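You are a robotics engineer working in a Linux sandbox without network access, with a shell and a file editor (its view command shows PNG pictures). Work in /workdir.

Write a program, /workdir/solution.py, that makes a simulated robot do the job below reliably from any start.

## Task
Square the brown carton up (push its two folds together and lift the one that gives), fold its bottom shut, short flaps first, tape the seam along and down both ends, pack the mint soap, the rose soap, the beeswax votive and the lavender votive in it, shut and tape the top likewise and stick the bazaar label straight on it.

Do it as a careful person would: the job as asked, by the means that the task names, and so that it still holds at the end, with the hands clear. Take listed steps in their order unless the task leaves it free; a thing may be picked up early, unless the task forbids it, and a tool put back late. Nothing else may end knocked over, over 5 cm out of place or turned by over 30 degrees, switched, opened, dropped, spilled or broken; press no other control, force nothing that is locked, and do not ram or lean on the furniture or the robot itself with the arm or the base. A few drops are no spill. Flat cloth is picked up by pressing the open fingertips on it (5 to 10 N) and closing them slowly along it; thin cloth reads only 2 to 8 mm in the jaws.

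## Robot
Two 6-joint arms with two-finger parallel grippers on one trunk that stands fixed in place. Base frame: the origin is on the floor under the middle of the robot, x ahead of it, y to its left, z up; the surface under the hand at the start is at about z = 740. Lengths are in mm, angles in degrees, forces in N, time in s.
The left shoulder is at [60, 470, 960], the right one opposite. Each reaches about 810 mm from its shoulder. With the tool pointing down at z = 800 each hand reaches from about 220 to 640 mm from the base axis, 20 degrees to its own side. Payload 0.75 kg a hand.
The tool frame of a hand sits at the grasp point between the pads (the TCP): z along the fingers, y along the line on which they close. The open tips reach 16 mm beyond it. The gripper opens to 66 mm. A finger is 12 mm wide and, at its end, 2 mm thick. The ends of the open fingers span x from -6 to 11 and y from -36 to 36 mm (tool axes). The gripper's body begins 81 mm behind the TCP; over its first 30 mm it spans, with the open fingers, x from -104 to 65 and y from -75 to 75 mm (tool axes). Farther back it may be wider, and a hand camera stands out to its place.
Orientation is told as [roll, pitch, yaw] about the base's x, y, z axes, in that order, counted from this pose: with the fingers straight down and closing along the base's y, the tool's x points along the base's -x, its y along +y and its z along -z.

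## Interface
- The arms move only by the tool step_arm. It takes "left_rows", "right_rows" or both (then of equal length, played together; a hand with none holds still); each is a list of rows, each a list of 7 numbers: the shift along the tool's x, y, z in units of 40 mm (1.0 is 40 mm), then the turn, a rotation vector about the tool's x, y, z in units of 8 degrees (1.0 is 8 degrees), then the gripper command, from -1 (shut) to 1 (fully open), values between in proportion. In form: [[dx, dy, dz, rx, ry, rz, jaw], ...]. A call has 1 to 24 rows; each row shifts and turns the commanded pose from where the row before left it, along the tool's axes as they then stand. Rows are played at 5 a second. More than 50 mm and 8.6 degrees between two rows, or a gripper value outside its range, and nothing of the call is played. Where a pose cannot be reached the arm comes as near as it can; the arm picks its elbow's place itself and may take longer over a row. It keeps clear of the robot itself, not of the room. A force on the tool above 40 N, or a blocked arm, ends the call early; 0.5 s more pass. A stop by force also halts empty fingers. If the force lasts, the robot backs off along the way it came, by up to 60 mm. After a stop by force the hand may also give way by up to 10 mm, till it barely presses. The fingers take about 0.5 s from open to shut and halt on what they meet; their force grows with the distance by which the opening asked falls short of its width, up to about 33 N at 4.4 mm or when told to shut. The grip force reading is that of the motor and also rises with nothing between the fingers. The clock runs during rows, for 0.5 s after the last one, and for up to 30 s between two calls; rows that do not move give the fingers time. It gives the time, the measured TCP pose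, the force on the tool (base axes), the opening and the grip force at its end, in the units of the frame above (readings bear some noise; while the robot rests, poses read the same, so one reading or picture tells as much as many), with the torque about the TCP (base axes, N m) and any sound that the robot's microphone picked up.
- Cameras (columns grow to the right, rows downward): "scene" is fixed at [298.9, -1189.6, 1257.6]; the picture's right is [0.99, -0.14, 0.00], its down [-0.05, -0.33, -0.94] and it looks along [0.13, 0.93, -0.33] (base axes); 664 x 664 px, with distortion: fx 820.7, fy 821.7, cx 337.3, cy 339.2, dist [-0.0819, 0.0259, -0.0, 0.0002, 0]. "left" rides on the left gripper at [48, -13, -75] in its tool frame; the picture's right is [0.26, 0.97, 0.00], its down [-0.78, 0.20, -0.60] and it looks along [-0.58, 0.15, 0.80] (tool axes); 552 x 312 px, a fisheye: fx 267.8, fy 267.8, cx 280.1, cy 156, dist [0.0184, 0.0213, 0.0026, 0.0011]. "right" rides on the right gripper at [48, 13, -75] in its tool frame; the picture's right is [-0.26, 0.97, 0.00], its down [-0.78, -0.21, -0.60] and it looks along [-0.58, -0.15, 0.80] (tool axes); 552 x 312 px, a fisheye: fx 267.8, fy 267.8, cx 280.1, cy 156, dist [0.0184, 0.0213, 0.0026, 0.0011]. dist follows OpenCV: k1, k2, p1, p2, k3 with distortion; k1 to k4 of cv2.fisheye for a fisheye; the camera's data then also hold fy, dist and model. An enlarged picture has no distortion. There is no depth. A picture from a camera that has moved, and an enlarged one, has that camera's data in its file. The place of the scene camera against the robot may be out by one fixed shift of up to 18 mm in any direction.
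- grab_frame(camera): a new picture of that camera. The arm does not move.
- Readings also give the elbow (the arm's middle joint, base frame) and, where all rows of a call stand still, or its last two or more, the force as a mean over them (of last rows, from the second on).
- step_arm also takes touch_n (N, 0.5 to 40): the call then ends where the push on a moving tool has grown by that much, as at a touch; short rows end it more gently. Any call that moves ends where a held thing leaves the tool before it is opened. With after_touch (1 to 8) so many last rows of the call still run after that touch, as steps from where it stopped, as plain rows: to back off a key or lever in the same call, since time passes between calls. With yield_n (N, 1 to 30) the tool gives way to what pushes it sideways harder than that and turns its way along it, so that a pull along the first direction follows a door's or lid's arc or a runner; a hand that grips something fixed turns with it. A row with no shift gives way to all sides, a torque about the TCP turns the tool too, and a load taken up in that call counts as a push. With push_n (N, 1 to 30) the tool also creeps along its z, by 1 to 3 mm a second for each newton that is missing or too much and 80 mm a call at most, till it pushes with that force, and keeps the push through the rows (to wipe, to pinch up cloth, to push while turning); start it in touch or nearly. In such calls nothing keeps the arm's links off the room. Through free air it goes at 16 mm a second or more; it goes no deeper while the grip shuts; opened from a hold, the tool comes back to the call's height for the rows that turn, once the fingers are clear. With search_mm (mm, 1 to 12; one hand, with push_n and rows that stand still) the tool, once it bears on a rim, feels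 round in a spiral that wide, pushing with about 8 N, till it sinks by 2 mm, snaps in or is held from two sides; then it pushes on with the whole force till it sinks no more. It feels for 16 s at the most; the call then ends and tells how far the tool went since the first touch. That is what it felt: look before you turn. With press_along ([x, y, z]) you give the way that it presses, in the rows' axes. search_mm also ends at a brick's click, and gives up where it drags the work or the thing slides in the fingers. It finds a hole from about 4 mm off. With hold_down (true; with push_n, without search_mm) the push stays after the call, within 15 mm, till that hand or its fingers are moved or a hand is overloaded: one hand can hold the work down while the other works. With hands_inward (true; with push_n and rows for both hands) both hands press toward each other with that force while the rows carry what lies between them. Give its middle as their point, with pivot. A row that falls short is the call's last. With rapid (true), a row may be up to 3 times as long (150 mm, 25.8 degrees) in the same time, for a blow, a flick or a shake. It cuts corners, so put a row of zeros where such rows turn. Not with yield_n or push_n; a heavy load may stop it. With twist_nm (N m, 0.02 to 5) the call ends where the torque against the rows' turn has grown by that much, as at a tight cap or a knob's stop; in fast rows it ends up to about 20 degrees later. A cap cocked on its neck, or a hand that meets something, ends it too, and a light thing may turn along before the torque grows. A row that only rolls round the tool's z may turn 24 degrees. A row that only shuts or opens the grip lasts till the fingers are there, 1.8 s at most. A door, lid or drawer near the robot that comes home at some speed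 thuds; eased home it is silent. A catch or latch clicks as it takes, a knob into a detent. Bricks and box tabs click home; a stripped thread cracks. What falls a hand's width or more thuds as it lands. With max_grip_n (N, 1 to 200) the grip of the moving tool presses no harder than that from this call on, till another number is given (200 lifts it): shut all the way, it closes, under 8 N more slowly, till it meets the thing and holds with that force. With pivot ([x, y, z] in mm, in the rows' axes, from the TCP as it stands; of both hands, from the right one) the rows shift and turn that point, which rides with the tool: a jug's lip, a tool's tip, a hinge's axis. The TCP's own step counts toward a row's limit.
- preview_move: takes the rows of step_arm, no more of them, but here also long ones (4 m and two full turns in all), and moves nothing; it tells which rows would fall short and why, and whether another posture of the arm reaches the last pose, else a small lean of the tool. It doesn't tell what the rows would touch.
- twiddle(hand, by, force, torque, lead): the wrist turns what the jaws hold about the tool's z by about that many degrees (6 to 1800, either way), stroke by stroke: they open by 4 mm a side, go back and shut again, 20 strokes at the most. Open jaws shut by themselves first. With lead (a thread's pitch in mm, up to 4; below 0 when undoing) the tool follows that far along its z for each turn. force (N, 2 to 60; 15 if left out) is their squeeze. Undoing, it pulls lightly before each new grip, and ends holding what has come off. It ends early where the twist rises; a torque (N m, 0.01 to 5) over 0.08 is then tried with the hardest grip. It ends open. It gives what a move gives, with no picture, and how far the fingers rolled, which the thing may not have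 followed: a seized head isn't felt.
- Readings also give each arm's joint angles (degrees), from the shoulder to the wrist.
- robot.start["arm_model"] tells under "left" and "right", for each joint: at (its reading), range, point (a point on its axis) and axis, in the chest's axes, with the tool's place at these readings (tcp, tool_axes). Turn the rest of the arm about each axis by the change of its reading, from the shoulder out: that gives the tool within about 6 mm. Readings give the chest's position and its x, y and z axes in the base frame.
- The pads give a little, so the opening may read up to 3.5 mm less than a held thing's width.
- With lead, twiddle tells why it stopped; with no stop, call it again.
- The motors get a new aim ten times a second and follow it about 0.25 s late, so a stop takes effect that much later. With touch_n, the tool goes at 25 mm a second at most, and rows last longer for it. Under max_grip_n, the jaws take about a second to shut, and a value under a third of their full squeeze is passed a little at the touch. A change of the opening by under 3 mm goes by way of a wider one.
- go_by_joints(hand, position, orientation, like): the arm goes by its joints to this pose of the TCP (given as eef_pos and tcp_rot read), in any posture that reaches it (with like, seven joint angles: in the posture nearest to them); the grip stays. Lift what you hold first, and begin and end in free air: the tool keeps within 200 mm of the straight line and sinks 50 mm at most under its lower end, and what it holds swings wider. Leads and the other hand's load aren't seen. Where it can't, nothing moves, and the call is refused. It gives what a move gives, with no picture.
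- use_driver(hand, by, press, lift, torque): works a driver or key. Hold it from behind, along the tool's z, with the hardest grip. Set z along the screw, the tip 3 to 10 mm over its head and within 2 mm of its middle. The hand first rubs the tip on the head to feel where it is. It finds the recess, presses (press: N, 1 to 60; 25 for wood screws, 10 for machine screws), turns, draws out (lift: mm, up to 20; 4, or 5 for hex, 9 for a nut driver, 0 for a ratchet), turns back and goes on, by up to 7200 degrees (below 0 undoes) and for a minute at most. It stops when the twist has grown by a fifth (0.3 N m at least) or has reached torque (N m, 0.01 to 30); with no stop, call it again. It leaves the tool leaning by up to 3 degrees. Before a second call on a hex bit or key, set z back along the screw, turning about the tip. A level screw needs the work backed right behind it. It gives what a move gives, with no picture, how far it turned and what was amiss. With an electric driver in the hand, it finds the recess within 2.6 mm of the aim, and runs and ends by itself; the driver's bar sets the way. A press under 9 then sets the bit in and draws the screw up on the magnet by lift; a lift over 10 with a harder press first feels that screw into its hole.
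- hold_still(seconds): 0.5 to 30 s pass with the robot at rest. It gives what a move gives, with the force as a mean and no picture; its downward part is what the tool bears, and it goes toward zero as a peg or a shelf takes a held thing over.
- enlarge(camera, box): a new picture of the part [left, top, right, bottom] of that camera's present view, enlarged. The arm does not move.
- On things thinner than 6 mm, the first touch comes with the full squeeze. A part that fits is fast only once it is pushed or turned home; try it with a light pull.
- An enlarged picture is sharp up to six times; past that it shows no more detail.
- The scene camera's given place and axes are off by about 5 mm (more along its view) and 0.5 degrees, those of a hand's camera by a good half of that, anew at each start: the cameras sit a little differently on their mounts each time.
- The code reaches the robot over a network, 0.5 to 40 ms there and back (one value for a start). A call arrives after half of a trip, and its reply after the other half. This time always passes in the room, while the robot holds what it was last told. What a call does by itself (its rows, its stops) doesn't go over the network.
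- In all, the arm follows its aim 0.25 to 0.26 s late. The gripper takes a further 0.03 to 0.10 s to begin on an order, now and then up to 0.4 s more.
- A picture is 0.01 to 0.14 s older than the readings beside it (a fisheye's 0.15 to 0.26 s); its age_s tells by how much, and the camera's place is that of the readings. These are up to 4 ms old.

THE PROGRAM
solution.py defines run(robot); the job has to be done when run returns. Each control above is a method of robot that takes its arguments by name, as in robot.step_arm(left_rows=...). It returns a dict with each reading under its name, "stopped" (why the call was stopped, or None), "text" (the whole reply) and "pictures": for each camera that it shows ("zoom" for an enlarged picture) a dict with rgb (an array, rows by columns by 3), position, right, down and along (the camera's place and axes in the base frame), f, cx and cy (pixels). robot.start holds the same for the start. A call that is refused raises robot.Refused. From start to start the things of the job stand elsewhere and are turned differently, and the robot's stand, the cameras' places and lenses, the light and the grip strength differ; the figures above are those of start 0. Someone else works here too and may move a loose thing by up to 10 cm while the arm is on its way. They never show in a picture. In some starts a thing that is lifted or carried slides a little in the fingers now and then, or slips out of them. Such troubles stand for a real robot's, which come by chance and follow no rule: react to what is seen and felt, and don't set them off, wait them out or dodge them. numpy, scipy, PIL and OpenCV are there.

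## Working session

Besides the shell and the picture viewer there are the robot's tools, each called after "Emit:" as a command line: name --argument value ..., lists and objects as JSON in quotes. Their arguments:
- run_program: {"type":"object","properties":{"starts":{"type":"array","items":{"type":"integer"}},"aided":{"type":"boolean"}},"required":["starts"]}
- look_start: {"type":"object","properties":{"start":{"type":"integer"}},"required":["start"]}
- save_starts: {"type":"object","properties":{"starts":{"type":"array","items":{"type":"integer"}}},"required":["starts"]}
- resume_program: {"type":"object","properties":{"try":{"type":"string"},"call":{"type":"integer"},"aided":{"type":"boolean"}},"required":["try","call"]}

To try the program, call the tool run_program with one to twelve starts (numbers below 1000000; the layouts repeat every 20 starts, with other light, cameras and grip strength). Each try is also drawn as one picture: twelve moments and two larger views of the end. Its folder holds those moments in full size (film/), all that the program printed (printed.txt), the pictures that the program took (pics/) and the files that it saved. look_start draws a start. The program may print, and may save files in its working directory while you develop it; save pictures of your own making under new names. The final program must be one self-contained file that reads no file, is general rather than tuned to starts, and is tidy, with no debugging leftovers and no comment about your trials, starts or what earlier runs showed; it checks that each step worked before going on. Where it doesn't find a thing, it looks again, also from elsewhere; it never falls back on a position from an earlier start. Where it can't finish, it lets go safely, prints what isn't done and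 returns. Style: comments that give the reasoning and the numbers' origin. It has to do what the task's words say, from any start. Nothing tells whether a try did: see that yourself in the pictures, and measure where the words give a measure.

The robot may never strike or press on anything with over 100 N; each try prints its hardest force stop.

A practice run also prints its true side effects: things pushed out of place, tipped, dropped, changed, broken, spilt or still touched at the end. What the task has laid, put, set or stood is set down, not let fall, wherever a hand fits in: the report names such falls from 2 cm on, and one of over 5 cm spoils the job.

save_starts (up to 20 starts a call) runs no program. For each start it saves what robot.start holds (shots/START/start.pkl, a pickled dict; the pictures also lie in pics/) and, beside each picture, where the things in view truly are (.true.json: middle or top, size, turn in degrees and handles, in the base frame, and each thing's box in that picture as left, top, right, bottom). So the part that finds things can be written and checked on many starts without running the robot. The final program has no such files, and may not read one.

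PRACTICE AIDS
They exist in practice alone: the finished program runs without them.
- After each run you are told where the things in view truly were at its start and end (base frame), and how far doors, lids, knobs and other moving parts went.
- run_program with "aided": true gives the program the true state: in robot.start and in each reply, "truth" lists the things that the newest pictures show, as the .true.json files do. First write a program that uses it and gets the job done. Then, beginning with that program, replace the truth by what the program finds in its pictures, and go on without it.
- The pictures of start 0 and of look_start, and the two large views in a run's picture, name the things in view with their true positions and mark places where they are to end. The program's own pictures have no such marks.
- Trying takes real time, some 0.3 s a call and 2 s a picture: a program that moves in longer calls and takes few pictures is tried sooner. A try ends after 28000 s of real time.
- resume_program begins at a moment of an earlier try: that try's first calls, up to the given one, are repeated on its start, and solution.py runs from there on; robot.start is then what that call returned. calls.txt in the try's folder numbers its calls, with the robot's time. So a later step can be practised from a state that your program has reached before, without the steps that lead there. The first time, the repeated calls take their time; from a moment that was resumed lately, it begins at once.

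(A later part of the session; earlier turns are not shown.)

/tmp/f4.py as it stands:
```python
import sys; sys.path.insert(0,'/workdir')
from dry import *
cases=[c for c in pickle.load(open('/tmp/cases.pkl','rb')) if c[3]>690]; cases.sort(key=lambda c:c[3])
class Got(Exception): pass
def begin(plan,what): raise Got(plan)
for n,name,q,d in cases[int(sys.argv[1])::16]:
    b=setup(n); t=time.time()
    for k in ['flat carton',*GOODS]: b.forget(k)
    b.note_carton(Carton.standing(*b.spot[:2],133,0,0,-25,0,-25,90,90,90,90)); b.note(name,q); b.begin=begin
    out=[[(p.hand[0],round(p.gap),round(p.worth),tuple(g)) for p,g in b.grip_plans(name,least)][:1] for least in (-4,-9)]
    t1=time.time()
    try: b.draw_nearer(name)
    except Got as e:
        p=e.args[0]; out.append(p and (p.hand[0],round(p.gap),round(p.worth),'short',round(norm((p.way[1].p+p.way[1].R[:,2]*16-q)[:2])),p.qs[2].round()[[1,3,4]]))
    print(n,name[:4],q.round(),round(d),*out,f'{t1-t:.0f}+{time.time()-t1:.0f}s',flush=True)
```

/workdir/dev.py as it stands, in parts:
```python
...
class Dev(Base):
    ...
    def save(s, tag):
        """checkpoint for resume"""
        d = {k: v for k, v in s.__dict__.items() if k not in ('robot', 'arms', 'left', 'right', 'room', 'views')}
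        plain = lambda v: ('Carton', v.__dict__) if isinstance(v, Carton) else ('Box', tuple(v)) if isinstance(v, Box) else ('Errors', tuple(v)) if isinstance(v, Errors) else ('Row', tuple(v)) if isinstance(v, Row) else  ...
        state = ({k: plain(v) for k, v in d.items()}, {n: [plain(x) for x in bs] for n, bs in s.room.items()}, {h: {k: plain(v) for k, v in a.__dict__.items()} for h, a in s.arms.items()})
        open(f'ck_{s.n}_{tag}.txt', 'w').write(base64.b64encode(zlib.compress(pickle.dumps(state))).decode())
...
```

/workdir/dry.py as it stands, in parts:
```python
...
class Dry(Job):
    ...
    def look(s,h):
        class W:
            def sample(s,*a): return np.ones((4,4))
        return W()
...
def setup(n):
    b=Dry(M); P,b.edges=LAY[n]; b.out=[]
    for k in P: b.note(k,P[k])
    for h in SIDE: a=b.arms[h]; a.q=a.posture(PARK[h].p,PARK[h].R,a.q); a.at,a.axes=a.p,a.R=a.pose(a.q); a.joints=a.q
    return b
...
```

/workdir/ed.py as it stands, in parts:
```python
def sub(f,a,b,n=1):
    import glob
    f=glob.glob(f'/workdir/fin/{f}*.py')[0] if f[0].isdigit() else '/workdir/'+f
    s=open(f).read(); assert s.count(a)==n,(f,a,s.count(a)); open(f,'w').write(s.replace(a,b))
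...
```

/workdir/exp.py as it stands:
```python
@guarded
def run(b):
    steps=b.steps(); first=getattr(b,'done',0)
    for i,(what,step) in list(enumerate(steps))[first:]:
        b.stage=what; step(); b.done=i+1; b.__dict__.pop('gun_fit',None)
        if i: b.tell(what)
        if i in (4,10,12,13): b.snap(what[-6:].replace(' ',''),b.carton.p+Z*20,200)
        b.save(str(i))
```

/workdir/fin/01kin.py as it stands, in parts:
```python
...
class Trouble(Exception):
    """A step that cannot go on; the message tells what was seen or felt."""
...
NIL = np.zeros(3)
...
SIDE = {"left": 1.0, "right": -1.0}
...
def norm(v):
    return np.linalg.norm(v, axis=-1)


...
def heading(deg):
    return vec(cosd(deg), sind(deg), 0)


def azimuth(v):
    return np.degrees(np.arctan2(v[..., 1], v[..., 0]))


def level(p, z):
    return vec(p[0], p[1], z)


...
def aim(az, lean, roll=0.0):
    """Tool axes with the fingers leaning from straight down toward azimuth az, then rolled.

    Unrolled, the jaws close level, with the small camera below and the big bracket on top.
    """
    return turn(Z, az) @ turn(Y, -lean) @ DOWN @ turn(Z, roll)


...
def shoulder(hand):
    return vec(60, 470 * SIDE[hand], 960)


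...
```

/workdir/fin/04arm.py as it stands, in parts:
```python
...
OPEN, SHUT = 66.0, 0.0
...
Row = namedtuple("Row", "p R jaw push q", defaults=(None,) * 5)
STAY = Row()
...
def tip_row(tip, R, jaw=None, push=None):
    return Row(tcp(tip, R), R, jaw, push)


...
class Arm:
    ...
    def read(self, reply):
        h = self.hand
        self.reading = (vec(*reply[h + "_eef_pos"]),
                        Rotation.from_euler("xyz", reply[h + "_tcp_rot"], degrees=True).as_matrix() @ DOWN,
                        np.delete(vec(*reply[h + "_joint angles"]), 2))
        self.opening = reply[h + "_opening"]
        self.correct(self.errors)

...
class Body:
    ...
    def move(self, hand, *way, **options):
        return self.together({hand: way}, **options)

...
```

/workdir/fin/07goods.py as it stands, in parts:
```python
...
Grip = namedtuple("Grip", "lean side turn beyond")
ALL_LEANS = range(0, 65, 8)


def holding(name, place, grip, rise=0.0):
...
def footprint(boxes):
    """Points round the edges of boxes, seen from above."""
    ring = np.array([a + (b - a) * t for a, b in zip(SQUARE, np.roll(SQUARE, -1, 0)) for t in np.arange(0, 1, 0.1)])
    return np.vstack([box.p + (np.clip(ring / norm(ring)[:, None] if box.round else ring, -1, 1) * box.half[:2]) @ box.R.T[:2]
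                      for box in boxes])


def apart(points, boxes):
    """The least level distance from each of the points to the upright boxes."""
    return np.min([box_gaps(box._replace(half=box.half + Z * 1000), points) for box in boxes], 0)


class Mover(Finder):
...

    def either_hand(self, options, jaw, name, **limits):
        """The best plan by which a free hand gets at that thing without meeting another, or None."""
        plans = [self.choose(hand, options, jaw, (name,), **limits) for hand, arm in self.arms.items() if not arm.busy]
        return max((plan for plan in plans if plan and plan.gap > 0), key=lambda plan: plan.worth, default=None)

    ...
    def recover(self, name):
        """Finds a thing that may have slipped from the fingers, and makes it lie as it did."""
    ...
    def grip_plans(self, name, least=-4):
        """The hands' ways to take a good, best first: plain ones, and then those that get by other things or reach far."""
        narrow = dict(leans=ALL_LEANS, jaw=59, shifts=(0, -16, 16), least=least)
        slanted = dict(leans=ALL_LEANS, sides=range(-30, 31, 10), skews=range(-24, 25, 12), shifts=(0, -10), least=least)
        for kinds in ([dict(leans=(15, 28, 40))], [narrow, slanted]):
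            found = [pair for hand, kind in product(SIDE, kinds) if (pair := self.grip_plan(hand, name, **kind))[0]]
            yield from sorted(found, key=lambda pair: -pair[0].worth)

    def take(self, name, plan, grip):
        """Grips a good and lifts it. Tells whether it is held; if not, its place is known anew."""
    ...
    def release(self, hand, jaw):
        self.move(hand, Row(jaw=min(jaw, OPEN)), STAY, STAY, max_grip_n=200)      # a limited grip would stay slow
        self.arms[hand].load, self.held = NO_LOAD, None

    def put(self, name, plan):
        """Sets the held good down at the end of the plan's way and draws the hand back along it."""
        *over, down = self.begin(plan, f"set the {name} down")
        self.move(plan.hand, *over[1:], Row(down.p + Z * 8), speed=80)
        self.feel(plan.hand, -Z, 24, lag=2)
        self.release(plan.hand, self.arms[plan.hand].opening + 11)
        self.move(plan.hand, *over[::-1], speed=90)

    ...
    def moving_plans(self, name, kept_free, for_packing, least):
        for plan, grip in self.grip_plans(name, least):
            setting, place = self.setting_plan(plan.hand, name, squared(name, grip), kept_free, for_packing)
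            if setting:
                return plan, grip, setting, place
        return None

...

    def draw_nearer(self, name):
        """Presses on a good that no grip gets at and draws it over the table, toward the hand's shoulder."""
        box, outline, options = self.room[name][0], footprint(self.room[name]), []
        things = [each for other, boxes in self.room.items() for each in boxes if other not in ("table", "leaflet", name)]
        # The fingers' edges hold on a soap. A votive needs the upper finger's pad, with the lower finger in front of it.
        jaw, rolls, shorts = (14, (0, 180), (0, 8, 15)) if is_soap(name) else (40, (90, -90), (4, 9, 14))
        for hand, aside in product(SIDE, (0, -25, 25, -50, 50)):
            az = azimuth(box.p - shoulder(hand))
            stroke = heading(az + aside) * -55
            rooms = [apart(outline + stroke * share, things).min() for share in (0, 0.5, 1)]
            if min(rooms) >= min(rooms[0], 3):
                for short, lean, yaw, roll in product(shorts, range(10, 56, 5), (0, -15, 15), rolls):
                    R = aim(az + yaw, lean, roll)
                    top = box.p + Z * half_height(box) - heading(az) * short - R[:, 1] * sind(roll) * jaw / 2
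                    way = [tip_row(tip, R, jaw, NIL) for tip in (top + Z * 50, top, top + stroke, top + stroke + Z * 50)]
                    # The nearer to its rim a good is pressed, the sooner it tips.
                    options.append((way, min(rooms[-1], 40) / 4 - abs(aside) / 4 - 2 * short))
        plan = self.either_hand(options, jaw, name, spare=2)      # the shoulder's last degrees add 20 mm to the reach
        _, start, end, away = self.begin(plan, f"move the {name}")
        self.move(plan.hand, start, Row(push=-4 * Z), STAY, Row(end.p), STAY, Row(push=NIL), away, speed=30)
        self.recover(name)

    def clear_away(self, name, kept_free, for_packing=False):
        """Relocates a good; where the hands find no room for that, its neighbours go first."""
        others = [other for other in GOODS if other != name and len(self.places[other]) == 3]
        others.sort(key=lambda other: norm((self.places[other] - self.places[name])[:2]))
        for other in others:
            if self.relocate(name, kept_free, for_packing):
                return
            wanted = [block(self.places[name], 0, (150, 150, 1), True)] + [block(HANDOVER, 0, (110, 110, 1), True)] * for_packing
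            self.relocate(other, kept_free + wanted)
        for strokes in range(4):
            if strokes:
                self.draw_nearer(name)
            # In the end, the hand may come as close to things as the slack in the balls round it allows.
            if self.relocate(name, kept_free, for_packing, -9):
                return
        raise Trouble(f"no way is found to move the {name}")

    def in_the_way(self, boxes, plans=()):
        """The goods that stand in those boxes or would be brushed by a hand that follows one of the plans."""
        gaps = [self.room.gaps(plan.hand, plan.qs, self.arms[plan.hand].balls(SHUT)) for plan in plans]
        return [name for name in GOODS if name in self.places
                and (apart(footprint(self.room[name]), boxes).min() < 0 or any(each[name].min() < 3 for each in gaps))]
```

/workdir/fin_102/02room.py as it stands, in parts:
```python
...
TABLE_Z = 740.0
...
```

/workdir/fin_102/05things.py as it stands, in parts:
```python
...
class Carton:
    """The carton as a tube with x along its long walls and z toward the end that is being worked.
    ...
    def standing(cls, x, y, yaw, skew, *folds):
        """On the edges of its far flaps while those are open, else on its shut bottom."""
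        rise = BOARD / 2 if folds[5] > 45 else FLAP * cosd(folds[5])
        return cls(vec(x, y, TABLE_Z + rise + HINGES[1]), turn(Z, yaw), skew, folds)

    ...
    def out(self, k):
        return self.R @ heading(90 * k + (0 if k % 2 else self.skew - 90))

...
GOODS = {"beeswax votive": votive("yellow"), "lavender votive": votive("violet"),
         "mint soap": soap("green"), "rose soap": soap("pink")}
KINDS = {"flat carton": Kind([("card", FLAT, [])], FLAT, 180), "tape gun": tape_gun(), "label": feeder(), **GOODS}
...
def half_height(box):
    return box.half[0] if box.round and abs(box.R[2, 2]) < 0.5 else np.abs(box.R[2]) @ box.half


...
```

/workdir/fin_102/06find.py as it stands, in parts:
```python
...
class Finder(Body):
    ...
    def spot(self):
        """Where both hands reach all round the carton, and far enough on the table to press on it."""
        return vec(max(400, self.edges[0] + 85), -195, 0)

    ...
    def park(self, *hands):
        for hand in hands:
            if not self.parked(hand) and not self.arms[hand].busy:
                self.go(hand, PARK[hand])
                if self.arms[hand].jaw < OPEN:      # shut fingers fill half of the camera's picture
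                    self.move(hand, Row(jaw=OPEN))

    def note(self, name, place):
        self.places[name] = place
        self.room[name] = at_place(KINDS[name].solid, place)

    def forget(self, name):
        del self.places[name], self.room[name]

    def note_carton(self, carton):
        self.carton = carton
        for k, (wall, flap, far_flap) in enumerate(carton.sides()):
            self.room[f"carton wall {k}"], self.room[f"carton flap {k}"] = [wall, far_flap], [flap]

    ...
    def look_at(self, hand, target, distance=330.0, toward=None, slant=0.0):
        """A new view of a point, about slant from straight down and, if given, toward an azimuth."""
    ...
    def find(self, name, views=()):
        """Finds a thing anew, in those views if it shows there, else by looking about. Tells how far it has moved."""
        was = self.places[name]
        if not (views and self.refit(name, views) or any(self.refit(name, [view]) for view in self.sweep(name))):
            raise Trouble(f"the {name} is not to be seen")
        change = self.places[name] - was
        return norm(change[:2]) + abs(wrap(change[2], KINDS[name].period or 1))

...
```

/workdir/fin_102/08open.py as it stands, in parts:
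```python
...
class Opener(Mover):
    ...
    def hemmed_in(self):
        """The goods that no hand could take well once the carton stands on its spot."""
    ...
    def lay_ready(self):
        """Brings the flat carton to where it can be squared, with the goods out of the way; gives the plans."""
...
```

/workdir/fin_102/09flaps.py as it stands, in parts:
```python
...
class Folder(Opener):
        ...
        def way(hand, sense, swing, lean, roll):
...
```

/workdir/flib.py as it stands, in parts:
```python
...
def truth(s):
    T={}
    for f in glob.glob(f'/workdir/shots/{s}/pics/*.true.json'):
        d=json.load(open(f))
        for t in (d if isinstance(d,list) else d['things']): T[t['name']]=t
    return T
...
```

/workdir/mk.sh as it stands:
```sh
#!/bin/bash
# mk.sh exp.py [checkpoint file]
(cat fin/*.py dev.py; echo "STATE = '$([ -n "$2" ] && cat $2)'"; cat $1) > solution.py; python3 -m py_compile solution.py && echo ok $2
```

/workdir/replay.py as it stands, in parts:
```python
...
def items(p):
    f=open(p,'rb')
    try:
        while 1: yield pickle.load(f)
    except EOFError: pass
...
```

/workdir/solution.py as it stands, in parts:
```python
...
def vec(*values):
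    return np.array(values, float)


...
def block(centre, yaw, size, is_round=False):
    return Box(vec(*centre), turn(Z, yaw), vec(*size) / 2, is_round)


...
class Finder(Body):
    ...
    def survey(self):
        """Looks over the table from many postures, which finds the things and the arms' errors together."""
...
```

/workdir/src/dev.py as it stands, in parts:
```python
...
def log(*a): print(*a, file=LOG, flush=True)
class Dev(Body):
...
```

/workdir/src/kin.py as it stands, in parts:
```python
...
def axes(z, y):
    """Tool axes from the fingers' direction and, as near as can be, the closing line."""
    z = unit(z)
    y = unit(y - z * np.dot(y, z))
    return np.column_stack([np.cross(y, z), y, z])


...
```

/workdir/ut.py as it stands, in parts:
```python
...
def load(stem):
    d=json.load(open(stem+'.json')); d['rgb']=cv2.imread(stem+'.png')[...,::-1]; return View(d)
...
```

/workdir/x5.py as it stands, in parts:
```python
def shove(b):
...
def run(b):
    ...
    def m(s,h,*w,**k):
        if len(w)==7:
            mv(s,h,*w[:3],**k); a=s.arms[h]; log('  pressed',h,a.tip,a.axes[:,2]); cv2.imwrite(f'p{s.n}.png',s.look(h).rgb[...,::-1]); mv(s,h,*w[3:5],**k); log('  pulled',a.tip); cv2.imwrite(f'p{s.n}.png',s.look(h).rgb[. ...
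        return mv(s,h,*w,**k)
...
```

View /tmp/m105.png

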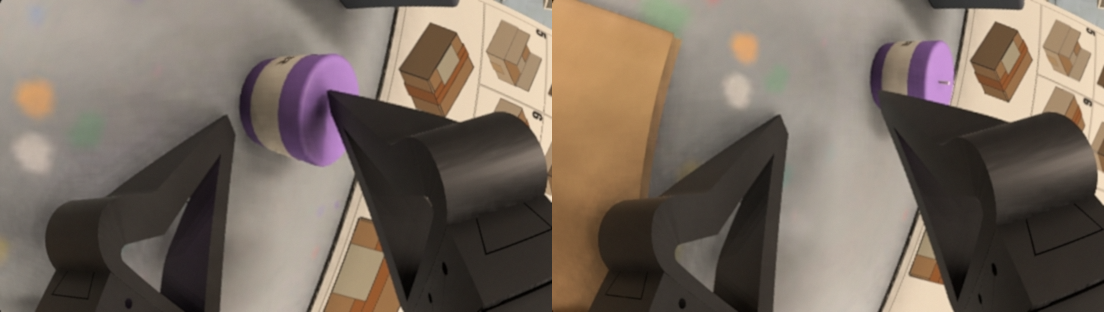

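```bash
cd /workdir; cat > /tmp/e1.py <<'E'
from ed import *
t=open('fin/07goods.py').read(); a=t.index('    def draw_nearer'); b=t.index('    def clear_away')
sub('07',t[a:b],'''    def draw_nearer(self, name):
        """Presses on a soap that no grip gets at and draws it over the table, toward the hand's shoulder."""
        box, outline, options = self.room[name][0], footprint(self.room[name]), []
        things = [each for other, boxes in self.room.items() for each in boxes if other not in ("table", "leaflet", name)]
        for hand, aside in product(SIDE, (0, -25, 25, -50, 50)):
            az = azimuth(box.p - shoulder(hand))
            stroke = heading(az + aside) * -55
            rooms = [apart(outline + stroke * share, things).min() for share in (0, 0.5, 1)]
            if min(rooms) >= min(rooms[0], 3):
                for short, lean, yaw, roll in product((0, 8, 15), range(10, 56, 5), (0, -15, 15), (0, 180)):
                    top = box.p + Z * half_height(box) - heading(az) * short
                    tips = top + Z * 50, top, top + stroke, top + stroke + Z * 50
                    options.append(([tip_row(tip, aim(az + yaw, lean, roll), 14, NIL) for tip in tips],
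                                    min(rooms[-1], 40) / 4 - abs(aside) / 10 - 2 * short))      # pressed at its rim, it tips
        plan = self.either_hand(options, 14, name, spare=STRETCHED)
        _, start, end, away = self.begin(plan, f"move the {name}")
        self.move(plan.hand, start, Row(push=-3 * Z), STAY, Row(end.p), STAY, Row(push=NIL), away, speed=30)
        self.recover(name)

''')
sub('07','''ALL_LEANS = range(0, 65, 8)
''','''ALL_LEANS = range(0, 65, 8)
STRETCHED = 2.0      # a joint comes this near to its stop only as a last resort, which adds 20 mm to the reach
''')
E
PYTHONPATH=. python3 /tmp/e1.py
cat > /tmp/f7.py <<'E'
import sys; sys.path.insert(0,'/workdir')
from dry import *
import dry, collections
cases=[c for c in pickle.load(open('/tmp/cases.pkl','rb')) if sys.argv[1] in c[1]]; N=len(cases); cases=[c for c in cases if c[3]>520]; np.random.default_rng(1).shuffle(cases)
class Got(Exception): pass
def begin(plan,what): raise Got(plan)
C=collections.Counter(); t0=time.time(); ch=Dry.choose
for n,name,q,d in cases:
    if time.time()-t0>75: break
    b=setup(n)
    for k in ['flat carton',*GOODS]: b.forget(k)
    b.note_carton(Carton.standing(*b.spot[:2],133,90,0,-25,0,-25,90,90,90,90)); b.note(name,q); b.begin=begin
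    if next(b.grip_plans(name,-9),None): C['ok']+=1; continue
    b.choose=lambda *a,**k: ch(b,*a,**{**k,'spare':2})
    g=next(b.grip_plans(name,-9),None); p=None
    if 'soap' in name:
        try: b.draw_nearer(name)
        except Got as e: p=e.args[0]
    k=('stretch' if g else '')+('drag' if p else ''); C[k]+=1
    print(n,q.round(),round(d),'feeder',round(apart(footprint(b.room[name]),b.room['label']).min()),k or 'NONE',end='; ')
print('\n',sys.argv[1],len(cases),N,C)
E
(python3 /tmp/f7.py soap > /tmp/o0 2>&1 & python3 /tmp/f7.py votive > /tmp/o1 2>&1; wait); cat /tmp/o0 /tmp/o1
```

```text
6 [436. -58. -88.] 558 feeder 118 drag; 6 [432. -39. -88.] 570 feeder 112 drag; 
 soap 650 1452 Counter({'ok': 648, 'drag': 2})
2 [652.  35.  20.] 735 feeder 86 stretch; 13 [694.  39. 173.] 767 feeder 97 NONE; 4 [553. -76. 166.] 631 feeder 116 stretch; 0 [653.  72. 111.] 714 feeder 51 stretch; 13 [671.  11. 173.] 764 feeder 125 NONE; 18 [702. -82.  57.] 750 feeder 140 NONE; 12 [685.  65. 103.] 745 feeder 21 NONE; 12 [705.  60. 103.] 764 feeder 26 NONE; 2 [690.  42.  20.] 762 feeder 82 NONE; 13 [678.  19. 173.] 765 feeder 117 NONE; 12 [631. -17. 103.] 729 feeder 103 NONE; 12 [679.   7. 103.] 773 feeder 79 NONE; 13 [707.  63. 173.] 765 feeder 73 NONE; 18 [627. -14.  57.] 728 feeder 66 NONE; 2 [682.  50.  20.] 751 feeder 73 NONE; 18 [629.   8.  57.] 733 feeder 44 stretch; 4 [649.   2. 166.] 752 feeder 45 NONE; 18 [657. -84.  57.] 711 feeder 138 stretch; 18 [688. -54.  57.] 753 feeder 111 NONE; 18 [ 634.   16. -124.] 732 feeder 37 NONE; 2 [678.  23.  20.] 763 feeder 100 NONE; 18 [664. -67.  57.] 726 feeder 122 NONE; 2 [617. -18.  20.] 718 feeder 136 stretch; 12 [691.  66. 103.] 749 feeder 20 NONE; 13 [694.  80. 173.] 744 feeder 56 NONE; 12 [648. -23. 103.] 738 feeder 109 NONE; 13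 [679.  49. 173.] 749 feeder 87 NONE; 10 [614.  13. 175.] 718 feeder 28 NONE; 0 [637. 107. 111.] 682 feeder 13 NONE; 2 [677.  43.  20.] 750 feeder 79 NONE; 0 [640.  24. 111.] 732 feeder 94 stretch; 4 [671. -44. 166.] 745 feeder 93 NONE; 
 votive 932 1600 Counter({'ok': 123, '': 25, 'stretch': 7})
```

```bash
cd /workdir; cat > /tmp/e1.py <<'E'
from ed import *
t=open('fin/07goods.py').read(); a=t.index('    def draw_nearer'); b=t.index('    def clear_away')
sub('07',t[a:b],'''    def draw_nearer(self, name):
        """Pinches the top of a good that is too far off for a grip, and draws it over the table toward the shoulder."""
        box, outline, options = self.room[name][0], footprint(self.room[name]), []
        skip = name, "leaflet"      # where a good stands, the leaflet is farther off than was allowed for
        things = [each for other, boxes in self.room.items() for each in boxes if other not in ("table", *skip)]
        for hand, aside in product(SIDE, (0, -25, 25, -50, 50)):
            az = azimuth(box.p - shoulder(hand))
            stroke = heading(az + aside) * -65
            rooms = [apart(outline + stroke * share, things).min() for share in (0, 0.5, 1)]
            if min(rooms) >= min(rooms[0], 3):
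                # Friction holds a round thing even when the fingertips end a little short of its middle.
                for short, lean, yaw, roll in product((-5, 0, 5, 10, 14), range(36, 58, 3), (0, -12, 12), (0, 180)):
                    top = box.p + Z * (half_height(box) - 8) - heading(az + yaw) * short
                    tips = top + Z * 40, top, top + stroke, top + stroke + Z * 40
                    options.append(([tip_row(tip, aim(az + yaw, lean, roll), 62) for tip in tips],
                                    min(rooms[-1], 40) / 4 - abs(aside) / 5 - 3 * short))
        plan = self.either_hand(options, 62, *skip, spare=2)      # the shoulder's last degrees add 15 mm to the reach
        _, start, end, away = self.begin(plan, f"move the {name}")
        self.move(plan.hand, start, Row(jaw=SHUT), *[STAY] * 6, Row(end.p), STAY, speed=40, max_grip_n=10)
        self.release(plan.hand, 62)
        self.move(plan.hand, away)
        self.recover(name)

''')
sub('07','''STRETCHED = 2.0      # a joint comes this near to its stop only as a last resort, which adds 20 mm to the reach
''','')
sub('07','''    def either_hand(self, options, jaw, name, **limits):
        """The best plan by which a free hand gets at that thing without meeting another, or None."""''','''    def either_hand(self, options, jaw, *names, **limits):
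        """The best plan of a free hand that meets nothing but the things named, or None."""''')
sub('07','options, jaw, (name,), **limits)','options, jaw, names, **limits)')
E
PYTHONPATH=. python3 /tmp/e1.py; python3 - <<'E'
t=open('x5.py').read()
t=t.replace("len(w)==7","len(w)==10").replace("w[:3]","w[:8]").replace("w[3:5]","w[8:]").replace("return mv(s,h,*w[5:],**k)","return").replace("a.axes[:,2])","a.axes[:,2],a.opening)").replace("log('  pulled',a.tip)","log('  pulled',a.tip,a.opening)")
open('x5.py','w').write(t)
t=open('/tmp/f4.py').read().replace("c[3]>690","c[3]>715").replace("::16]","::7]").replace("for least in (-4,-9)","for least in ()")
open('/tmp/f4.py','w').write(t)
E
timeout 45 python3 /tmp/f4.py 3; ./mk.sh x5.py runs/104_start1004/ck_63_shoved.txt
```

```text
5 lave [609.  -9.  31.] 716 ('r', 15, 23, 'short', 5, array([ 68., -15.,  37.])) 0+1s
2 lave [645.  53.  20.] 718 ('l', 11, 13, 'short', 5, array([ 66., -19.,  31.])) 0+1s
4 lave [634. -34. 166.] 720 ('r', 10, 11, 'short', 5, array([ 67., -19.,  32.])) 0+1s
4 lave [638. -37. 166.] 722 ('r', 7, 9, 'short', 5, array([ 68., -18.,  33.])) 0+1s
18 lave [664. -67.  57.] 726 ('r', 15, 11, 'short', 5, array([68.,  0., 31.])) 0+1s
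18 lave [643. -32.  57.] 729 ('r', 6, 2, 'short', 5, array([ 67., -29.,  24.])) 0+2s
10 bees [622.   4. 175.] 730 ('r', 1, -5, 'short', 5, array([ 68., -35.,  21.])) 0+1s
13 lave [665.  54. 173.] 734 ('l', 5, -1, 'short', 5, array([ 67., -36.,  21.])) 0+2s
4 lave [637. -11. 166.] 737 ('r', 3, -22, 'short', 0, array([68.,  0., 26.])) 0+2s
12 lave [642. -12. 103.] 740 ('l', 12, -36, 'short', 10, array([ 68., -60.,  16.])) 0+2s
2 lave [695.  82.  20.] 744 None 0+2s
4 lave [671. -44. 166.] 745 ('r', 3, -54, 'short', 14, array([ 67., -23.,  29.])) 0+2s
12 lave [691.  66. 103.] 749 None 0+2s
2 lave [661.  17.  20.] 753 ('l', 9, -44, 'short', 10, array([ 68., -46.,  18.])) 0+2s
5 lave [654.  -4.  31.] 755 ('r', 6, -67, 'short', 14, array([68.,  0., 21.])) 0+1s
2 lave [678.  23.  20.] 763 None 0+2s
13 lave [684.  22. 173.] 768 None 0+2s
12 lave [690.  23. 103.] 772 None 0+2s
ok runs/104_start1004/ck_63_shoved.txt
```

Emit:
resume_program --try "104_start1004" --call 63 --aided true

```text
start 1004: the program ran to its end; ended at 220 s after 42 calls; force stops 0; side effects: none; picture: runs/106_start1004/film.png
truly, at the start (base frame, mm): brown carton middle [424.0, -181.0, 742.0], turned -81.0 degrees; mint soap middle [400.0, 5.0, 753.0], turned -169.0 degrees; brown carton inside top [379.0, -188.0, 818.0], turned -81.0 degrees; rose soap middle [498.0, 144.0, 753.0], turned 17.0 degrees; beeswax votive middle [362.0, 176.0, 758.0], turned 75.0 degrees; lavender votive middle [588.0, -55.0, 758.0], turned 166.0 degrees; bazaar label middle [591.0, 126.0, 815.0], turned -84.0 degrees; brown carton left wall middle [418.0, -146.0, 748.0], turned to 2.0 degrees (shut 90.0, open 0.0); brown carton back wall middle [446.0, -329.0, 751.0], turned to 178.0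 degrees (shut 90.0, open 0.0); brown carton front bottom flap middle [336.0, -194.0, 742.0], turned to 0.0 degrees (shut 90.0, open 0.0); brown carton left bottom flap middle [334.0, -159.0, 748.0], turned to 0.0 degrees (shut 90.0, open 0.0); brown carton front top flap middle [511.0, -168.0, 742.0], turned to 0.0 degrees (shut 90.0, open 0.0); brown carton left top flap middle [502.0, -134.0, 748.0], turned to 0.0 degrees (shut 90.0, open 0.0); brown carton back bottom flap middle [358.0, -342.0, 751.0], turned to 0.0 degrees (shut 90.0, open 0.0); brown carton back top flap middle [534.0, -316.0, 751.0], turned to 0.0 degrees (shut 90.0, open 0.0); red tape gun middle [557.0, -495.0, 769.0], turned 11.0 degrees
truly, at the end (base frame, mm): brown carton middle [424.0, -181.0, 742.0], turned -81.0 degrees; mint soap middle [400.0, 5.0, 753.0], turned -169.0 degrees; brown carton inside top [379.0, -188.0, 818.0], turned -81.0 degrees; rose soap middle [498.0, 144.0, 753.0], turned 17.0 degrees; beeswax votive middle [362.0, 176.0, 758.0], turned 75.0 degrees; lavender votive middle [613.0, -615.0, 758.0], turned 140.0 degrees; bazaar label middle [591.0, 126.0, 815.0], turned -84.0 degrees; red tape gun middle [557.0, -495.0, 769.0], turned 11.0 degrees; brown carton right top flap middle [535.0, -351.0, 744.0], turned to -0.0 degrees (shut 90.0, open 0.0); brown carton right wall middle [451.0, -364.0, 744.0], turned to 2.0 degrees (shut 90.0, open 0.0); brown carton back top flap middle [534.0, -316.0, 751.0], turned to 0.0 degrees (shut 90.0, open 0.0); brown carton back wall middle [446.0, -329.0, 751.0], turned to 178.0 degrees (shut 90.0, open 0.0); brown carton back bottom flap middle [358.0, -342.0, 751.0], turned to 0.0 degrees (shut 90.0, open 0.0)
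truly, parts that move: brown carton left wall turns from 90 (shut) to 0 (open) degrees: 2 at the start, 2 to 2 on the way, 2 at the end; brown carton back wall turns from 90 (shut) to 0 (open) degrees: 178 at the start, 178 to 178 on the way, 178 at the end; brown carton front bottom flap turns from 90 (shut) to 0 (open) degrees: 0 at the start, 0 to 0 on the way, 0 at the end; brown carton left bottom flap turns from 90 (shut) to 0 (open) degrees: 0 at the start, 0 to 0 on the way, 0 at the end; brown carton front top flap turns from 90 (shut) to 0 (open) degrees: 0 at the start, 0 to 0 on the way, 0 at the end; brown carton left top flap turns from 90 (shut) to 0 (open) degrees: 0 at the start, 0 to 0 on the way, 0 at the end; brown carton back bottom flap turns from 90 (shut) to 0 (open) degrees: 0 at the start, 0 to 0 on the way, 0 at the end; brown carton back top flap turns from 90 (shut) to 0 (open) degrees: 0 at the start, 0 to 0 on the way, 0 at the end
```

```bash
cd /workdir; cat fin_102/*.py > solution.py; for d in runs/106_*; do echo == $d; cut -c1-170 $d/log.txt; done
```

```text
== runs/106_start1004
[63] shoved lavender votive [649.0, -10.0, 758.0] 171.0 0 dist 747 seen [651.9 -13.2 268.3]
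  pressed right [648.  -14.  768.8] [ 0.7  0.4 -0.6] 45.2
  pulled [588.8  -4.8 769.2] 45.2
[79] looked lavender votive [589.0, 1.0, 758.0] 170.0 0 dist 707 seen [651.9 -13.2 268.3]
[79] drawn lavender votive [589.0, 1.0, 758.0] 170.0 0 dist 707 seen [592.3  -0.7 269.3]
   [92] right set the lavender votive down: gap 30 worth 8 az 30 lean 40
   feel True [ 617.  -618.4  758.9] [ -26.5   47.1   84.2   58.1   39.1 -101. ]
[105] end lavender votive [613.0, -615.0, 758.0] 140.0 0 dist 572 seen [ 618.2 -615.2 -120.5]
```

```bash
cd /workdir; sed -n 134,175p fin/08open.py; grep -n "clear_away\|relocate(" fin/*.py
```

```text
    def hemmed_in(self):
        """The goods that no hand could take well once the carton stands on its spot."""
        flat = self.room.pop("flat carton")
        self.room["carton"] = Carton.standing(*self.spot[:2], SEAM, 90, 0, -30, 0, -30, 90, 90, 90, 90).boxes()
        best = {name: next(self.grip_plans(name), [None])[0] for name in GOODS}
        self.room["flat carton"] = flat
        del self.room["carton"]
        return [name for name, plan in best.items() if plan is None or plan.gap < 8 or plan.worth < 2]

    def lay_ready(self):
        """Brings the flat carton to where it can be squared, with the goods out of the way; gives the plans."""
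        tried = set()
        for _ in range(10):
            place, plans = self.squaring_place()
            behind = unit(level(-plans[0].way[0].R[:, 2], 0))
            kept_free = [block(self.spot, SEAM, (LONG + 70, WIDE + 70, 1)), flat_outline(place, 10),
                         block(plans[0].way[0].p + behind * 50, azimuth(behind), (120, 70, 1))]
            if place is not self.places["flat carton"]:
                self.drag(place, kept_free)
                continue
            for name in self.in_the_way(kept_free[:1], plans):
                self.clear_away(name, kept_free)
            for name in sorted(set(self.hemmed_in()) - tried):
                tried.add(name)
                self.relocate(name, kept_free)
            self.park(*SIDE)
            self.begin(plans[0], "reach the left fold")
            self.begin(plans[1], "reach the right fold")
            if self.find("flat carton", [self.look(hand) for hand in SIDE]) < 8 and all(
                    norm(self.arms[plan.hand].p - plan.way[0].p) < 1 for plan in plans):
                return plans
        raise Trouble("the flat carton could not be laid ready")

    def push_open(self, left, right, u, skew):
        """Pushes the right fold toward the left one, which a fingertip stops, and lifts it round its arc."""
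        L, R = self.left, self.right
        start = right.way[1].p - u * (LEEWAY + 1) - fold_arc(NIL, u, 2)
        flat = (right.way[1].p - left.way[1].p) @ u - LEEWAY - 3      # between the hands, once both touch
        self.move("left", Row(left.way[1].p + Z * 8), speed=50)
        self.feel("left", -Z, 20, step=2, lag=2)
        planted = L.at
        if skew < 6:
fin/07goods.py:215:    def relocate(self, name, kept_free, for_packing=False, least=-4):
fin/07goods.py:252:    def clear_away(self, name, kept_free, for_packing=False):
fin/07goods.py:257:            if self.relocate(name, kept_free, for_packing):
fin/07goods.py:260:            self.relocate(other, kept_free + wanted)
fin/07goods.py:265:            if self.relocate(name, kept_free, for_packing, -9):
fin/08open.py:123:            self.clear_away(name, swept + kept_free)
fin/08open.py:155:                self.clear_away(name, kept_free)
fin/08open.py:158:                self.relocate(name, kept_free)
fin/11pack.py:86:                self.clear_away(name, no_use, True)
```

```bash
cd /workdir; cat > /tmp/e1.py <<'E'
from ed import *
old=open('fin_102/07goods.py').read()
t=open('fin/07goods.py').read(); a=t.index('    def relocate'); b=t.index('    def in_the_way')
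keep=old[old.index('    def clear_away'):old.index('    def in_the_way')]
sub('07',t[a:b],'''    def draw_nearer(self, name):
        """Pinches the top of a good that is too far off for a grip, and draws it over the table. Tells whether it did."""
        box, outline, options = self.room[name][0], footprint(self.room[name]), []
        if min(norm((box.p - shoulder(hand))[:2]) for hand in SIDE) < GRIP_REACH:
            return False
        skip = name, "leaflet"      # where a good stands, the leaflet is farther off than was allowed for
        things = [each for other, boxes in self.room.items() for each in boxes if other not in ("table", *skip)]
        for hand, aside in product(SIDE, (0, -25, 25, -50, 50)):
            az = azimuth(box.p - shoulder(hand))
            stroke = heading(az + aside) * -65
            rooms = [apart(outline + stroke * share, things).min() for share in (0, 0.5, 1)]
            if min(rooms) >= min(rooms[0], 3):
                # Friction holds a round thing even when the fingertips end a little short of its middle.
                for short, lean, yaw, roll in product((-5, 0, 5, 10, 14), range(36, 58, 3), (0, -12, 12), (0, 180)):
                    top = box.p + Z * (half_height(box) - 8) - heading(az + yaw) * short
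                    tips = top + Z * 40, top, top + stroke, top + stroke + Z * 40
                    options.append(([tip_row(tip, aim(az + yaw, lean, roll), 62) for tip in tips],
                                    min(rooms[-1], 40) / 4 - abs(aside) / 5 - 3 * short))
        plan = self.either_hand(options, 62, *skip, spare=2)      # the shoulder's last degrees add 15 mm to the reach
        if plan:
            self.park(*set(SIDE) - {plan.hand})
            _, start, end, away = self.begin(plan, f"pinch the {name}")
            self.move(plan.hand, start, Row(jaw=SHUT), *[STAY] * 6, Row(end.p), STAY, speed=40, max_grip_n=10)
            self.release(plan.hand, 62)
            self.move(plan.hand, away)
            self.recover(name)
        return bool(plan)

    def relocate(self, name, kept_free, for_packing=False, least=-4):
        """Sets a good down outside those boxes, and if so asked where the right hand can take it for packing."""
        for _ in range(6):
            plans = self.moving_plans(name, kept_free, for_packing, least)
            if plans is None:
                if self.draw_nearer(name):
                    continue
                return False
            plan, grip, setting, place = plans
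            if self.take(name, plan, grip):
                self.put(name, setting)
                self.note(name, place)
                self.find(name, [self.look(plan.hand)])
                return True
        raise Trouble(f"the {name} could not be taken")

'''+keep)
E
PYTHONPATH=. python3 /tmp/e1.py; diff <(cat fin_102/*.py) <(cat fin/*.py) | grep -c '^[<>]'; grep -n "max_grip_n" fin/*.py | cut -c1-170
cat > /tmp/f8.py <<'E'
import sys; sys.path.insert(0,'/workdir')
from dry import *
cases=[c for c in pickle.load(open('/tmp/cases.pkl','rb')) if 708<c[3]<760]; np.random.default_rng(2).shuffle(cases)
def sf(s,n): s.look_at('right' if s.places[n][1]<0 else 'left',level(s.places[n],TABLE_Z)); return KINDS[n],s.places[n]
Dry.see_fallen=sf; bg=Dry.begin
def begin(s,plan,what):
    if what.startswith('pinch the') and what[10:] in GOODS:
        r=bg(s,plan,what); s.out.append('PINCH '+plan.hand); s.note(what[10:],s.places[what[10:]]+level(plan.way[2].p-plan.way[1].p,0)); return r
    return bg(s,plan,what)
Dry.begin=begin
for n,name,q,d in cases[int(sys.argv[1])::2]:
    b=setup(n); t=time.time(); b.note(name,q); res='ok'
    try:
        b.lay_ready()
    except Trouble as e: res=f'TROUBLE {e}'
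    print(n,name[:4],q.round(),round(d),res,'->',round(min(norm((b.places[name]-shoulder(h))[:2]) for h in SIDE)),'hemmed',name in b.hemmed_in(),[o for o in b.out if o[:4] in('PINC','MOVE')],f'{time.time()-t:.0f}s',flush=True)
E
(timeout 90 python3 /tmp/f8.py 0 > /tmp/o0 2>&1 & timeout 90 python3 /tmp/f8.py 1 > /tmp/o1 2>&1; wait); cat /tmp/o0 /tmp/o1
```

```text
51
fin/07goods.py:81:            self.move(plan.hand, Row(jaw=SHUT), STAY, STAY, max_grip_n=20)
fin/07goods.py:146:            self.move(hand, Row(jaw=SHUT), STAY, STAY, max_grip_n=20)      # soap and wax are soft
fin/07goods.py:159:        self.move(hand, Row(jaw=min(jaw, OPEN)), STAY, STAY, max_grip_n=200)      # a limited grip would stay slow
fin/07goods.py:237:            self.move(plan.hand, start, Row(jaw=SHUT), *[STAY] * 6, Row(end.p), STAY, speed=40, max_grip_n=10)
fin/08open.py:265:            self.move("right", Row(jaw=SHUT), STAY, STAY, max_grip_n=200)
fin/10tape.py:109:            self.move("right", Row(jaw=SHUT), *[STAY] * 5, max_grip_n=21)      # light enough for the gun to sink
fin/10tape.py:113:                        or self.move("right", STAY, may_stop=True, max_grip_n=200))
fin/12label.py:69:            self.move("left", peel.way[2], *(Row(jaw=jaw) for jaw in (24, 14, 7, SHUT)), STAY, may_stop=True, max_grip_n=200)
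Traceback (most recent call last):
  File "/tmp/f8.py", line 14, in <module>
    b.lay_ready()
    ~~~~~~~~~~~^^
  File "/workdir/fin/08open.py", line 158, in lay_ready
    self.relocate(name, kept_free)
    ~~~~~~~~~~~~~^^^^^^^^^^^^^^^^^
  File "/workdir/fin/07goods.py", line 248, in relocate
    if self.draw_nearer(name):
       ~~~~~~~~~~~~~~~~^^^^^^
  File "/workdir/fin/07goods.py", line 218, in draw_nearer
    if min(norm((box.p - shoulder(hand))[:2]) for hand in SIDE) < GRIP_REACH:
                                                                  ^^^^^^^^^^
NameError: name 'GRIP_REACH' is not defined
10 bees [611. -21. 175.] 711 ok -> 250 hemmed False ['MOVE bees'] 1s
Traceback (most recent call last):
  File "/tmp/f8.py", line 14, in <module>
    b.lay_ready()
    ~~~~~~~~~~~^^
  File "/workdir/fin/08open.py", line 158, in lay_ready
    self.relocate(name, kept_free)
    ~~~~~~~~~~~~~^^^^^^^^^^^^^^^^^
  File "/workdir/fin/07goods.py", line 248, in relocate
    if self.draw_nearer(name):
       ~~~~~~~~~~~~~~~~^^^^^^
  File "/workdir/fin/07goods.py", line 218, in draw_nearer
    if min(norm((box.p - shoulder(hand))[:2]) for hand in SIDE) < GRIP_REACH:
                                                                  ^^^^^^^^^^
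NameError: name 'GRIP_REACH' is not defined
```

```bash
cd /workdir; cat > /tmp/e1.py <<'E'
from ed import *
sub('07','''ALL_LEANS = range(0, 65, 8)
''','''ALL_LEANS = range(0, 65, 8)
GRIP_REACH = 703.0      # farther from the shoulder, its stop keeps the hand from getting down round a good
''')
sub('07','speed=40, max_grip_n=10)','speed=40, may_stop=True, max_grip_n=10)')
E
PYTHONPATH=. python3 /tmp/e1.py
(timeout 70 python3 /tmp/f8.py 0 > /tmp/o0 2>&1 & timeout 70 python3 /tmp/f8.py 1 > /tmp/o1 2>&1; wait); cat /tmp/o0 /tmp/o1 | sed 's/MOVE //g; s/hemmed //' | tr -d "'" | head -50; awk 'length>135' fin/*.py | wc -l; awk '{print length}' fin_102/*.py | sort -n | tail -1; awk '{print length}' fin/07goods.py | sort -n | tail -1
```

```text
18 lave [702. -82.  57.] 750 ok -> 519 False [mint, bees, PINCH right, lave, rose] 5s
4 lave [612.  18. 166.] 713 ok -> 551 False [mint, PINCH right, lave, rose] 4s
5 lave [654.  -4.  31.] 755 ok -> 532 False [PINCH right, lave] 3s
4 lave [649. -75. 166.] 709 ok -> 551 False [mint, lave, rose] 3s
18 lave [643. -32.  57.] 729 ok -> 519 False [mint, bees, PINCH right, lave, rose] 4s
18 lave [654. -65.  57.] 719 ok -> 519 False [mint, bees, PINCH right, lave, rose] 4s
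13 lave [701. 119. 173.] 731 ok -> 731 True [] 3s
12 lave [659.  31. 103.] 742 ok -> 742 True [] 3s
0 lave [653.  72. 111.] 714 ok -> 714 True [] 2s
18 lave [667. -79.  57.] 722 ok -> 519 False [mint, bees, PINCH right, lave, rose] 4s
12 lave [631. -17. 103.] 729 ok -> 502 False [PINCH right, lave] 2s
4 lave [649.   2. 166.] 752 ok -> 551 False [mint, PINCH right, lave, rose] 6s
4 lave [626.  14. 166.] 727 ok -> 551 False [mint, PINCH right, lave, rose] 4s
13 lave [651.  42. 173.] 730 ok -> 424 False [PINCH left, lave] 3s
13 lave [717. 101. 173.] 754 ok -> 754 True [] 3s
12 lave [596.   4. 103.] 710 ok -> 502 False [lave] 1s
18 lave [664. -67.  57.] 726 ok -> 519 False [mint, bees, PINCH right, lave, rose] 4s
18 bees [ 601.    2. -124.] 715 ok -> 290 False [mint, PINCH right, bees, lave, rose] 4s
18 bees [ 595.    5. -124.] 709 ok -> 290 False [mint, PINCH right, bees, lave, rose] 3s
10 bees [638.  22. 175.] 731 ok -> 250 False [PINCH right, bees] 3s
10 bees [611. -21. 175.] 711 ok -> 250 False [bees] 1s
18 lave [657. -24.  57.] 745 ok -> 519 False [mint, bees, PINCH right, lave, rose] 4s
0 lave [632.   8. 111.] 735 ok -> 370 False [PINCH left, lave] 3s
5 lave [655.  -7.  31.] 754 ok -> 532 False [PINCH right, lave] 3s
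2 lave [645.  42.  20.] 725 ok -> 470 False [bees, PINCH left, lave] 4s
18 lave [650. -57.  57.] 721 ok -> 519 False [mint, bees, PINCH right, lave, rose] 4s
2 lave [677.  43.  20.] 750 ok -> 750 True [bees] 3s
10 bees [617.  31. 175.] 709 ok -> 250 False [PINCH right, bees] 2s
18 lave [688. -54.  57.] 753 ok -> 519 False [mint, bees, PINCH right, lave, rose] 4s
12 lave [640. -43. 103.] 720 ok -> 502 False [PINCH right, lave] 2s
18 lave [629.   8.  57.] 733 ok -> 519 False [mint, bees, PINCH right, lave, rose] 4s
0 lave [640.  24. 111.] 732 ok -> 370 False [PINCH left, lave] 3s
2 lave [661.  17.  20.] 753 ok -> 470 False [bees, PINCH left, lave] 5s
0 lave [643.  31. 111.] 730 ok -> 370 False [PINCH left, lave] 3s
18 bees [ 611.  -22. -124.] 710 ok -> 290 False [mint, bees, lave, rose] 3s
13 lave [604.  15. 173.] 709 ok -> 424 False [lave] 2s
2 lave [645.  53.  20.] 718 ok -> 470 False [bees, PINCH left, lave] 5s
12 lave [685.  65. 103.] 745 ok -> 745 True [] 3s
12 lave [658.  11. 103.] 754 ok -> 754 True [] 4s
2 lave [629.  18.  20.] 727 ok -> 470 False [bees, PINCH left, lave] 4s
13 lave [688.  89. 173.] 734 ok -> 734 True [] 3s
10 bees [598.   2. 175.] 713 ok -> 250 False [bees] 1s
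0
130
129
```

```bash
cd /workdir
python3 - <<'E'
t=open('x5.py').read().split('@guarded')[0]
t+='''@guarded
def run(b):
    b.survey(); name,_=shove(b); b.recover(name)
    def where(tag):
        t=b.truth[name]; log(f'[{b.n}]',tag,name,t['centre'],t.get('tilt'),'dist',round(min(norm((vec(*t['centre'])-shoulder(h))[:2]) for h in SIDE)),'seen',b.places.get(name))
    where('shoved'); b.save('shoved')
    f=Dev.draw_nearer; rl=Dev.release
    def g(s,n): r=f(s,n); where(f'drawn {r}'); return r
    def g2(s,h,j): log('   release',h,s.arms[h].tip,s.arms[h].opening); return rl(s,h,j)
    Dev.draw_nearer=g; Dev.release=g2
    log(b.relocate(name,[block(b.places[name],0,(1,1,1))])); b.park(*SIDE); where('end')
'''
open('x5.py','w').write(t)
E
./mk.sh x5.py
```

```text
ok
```

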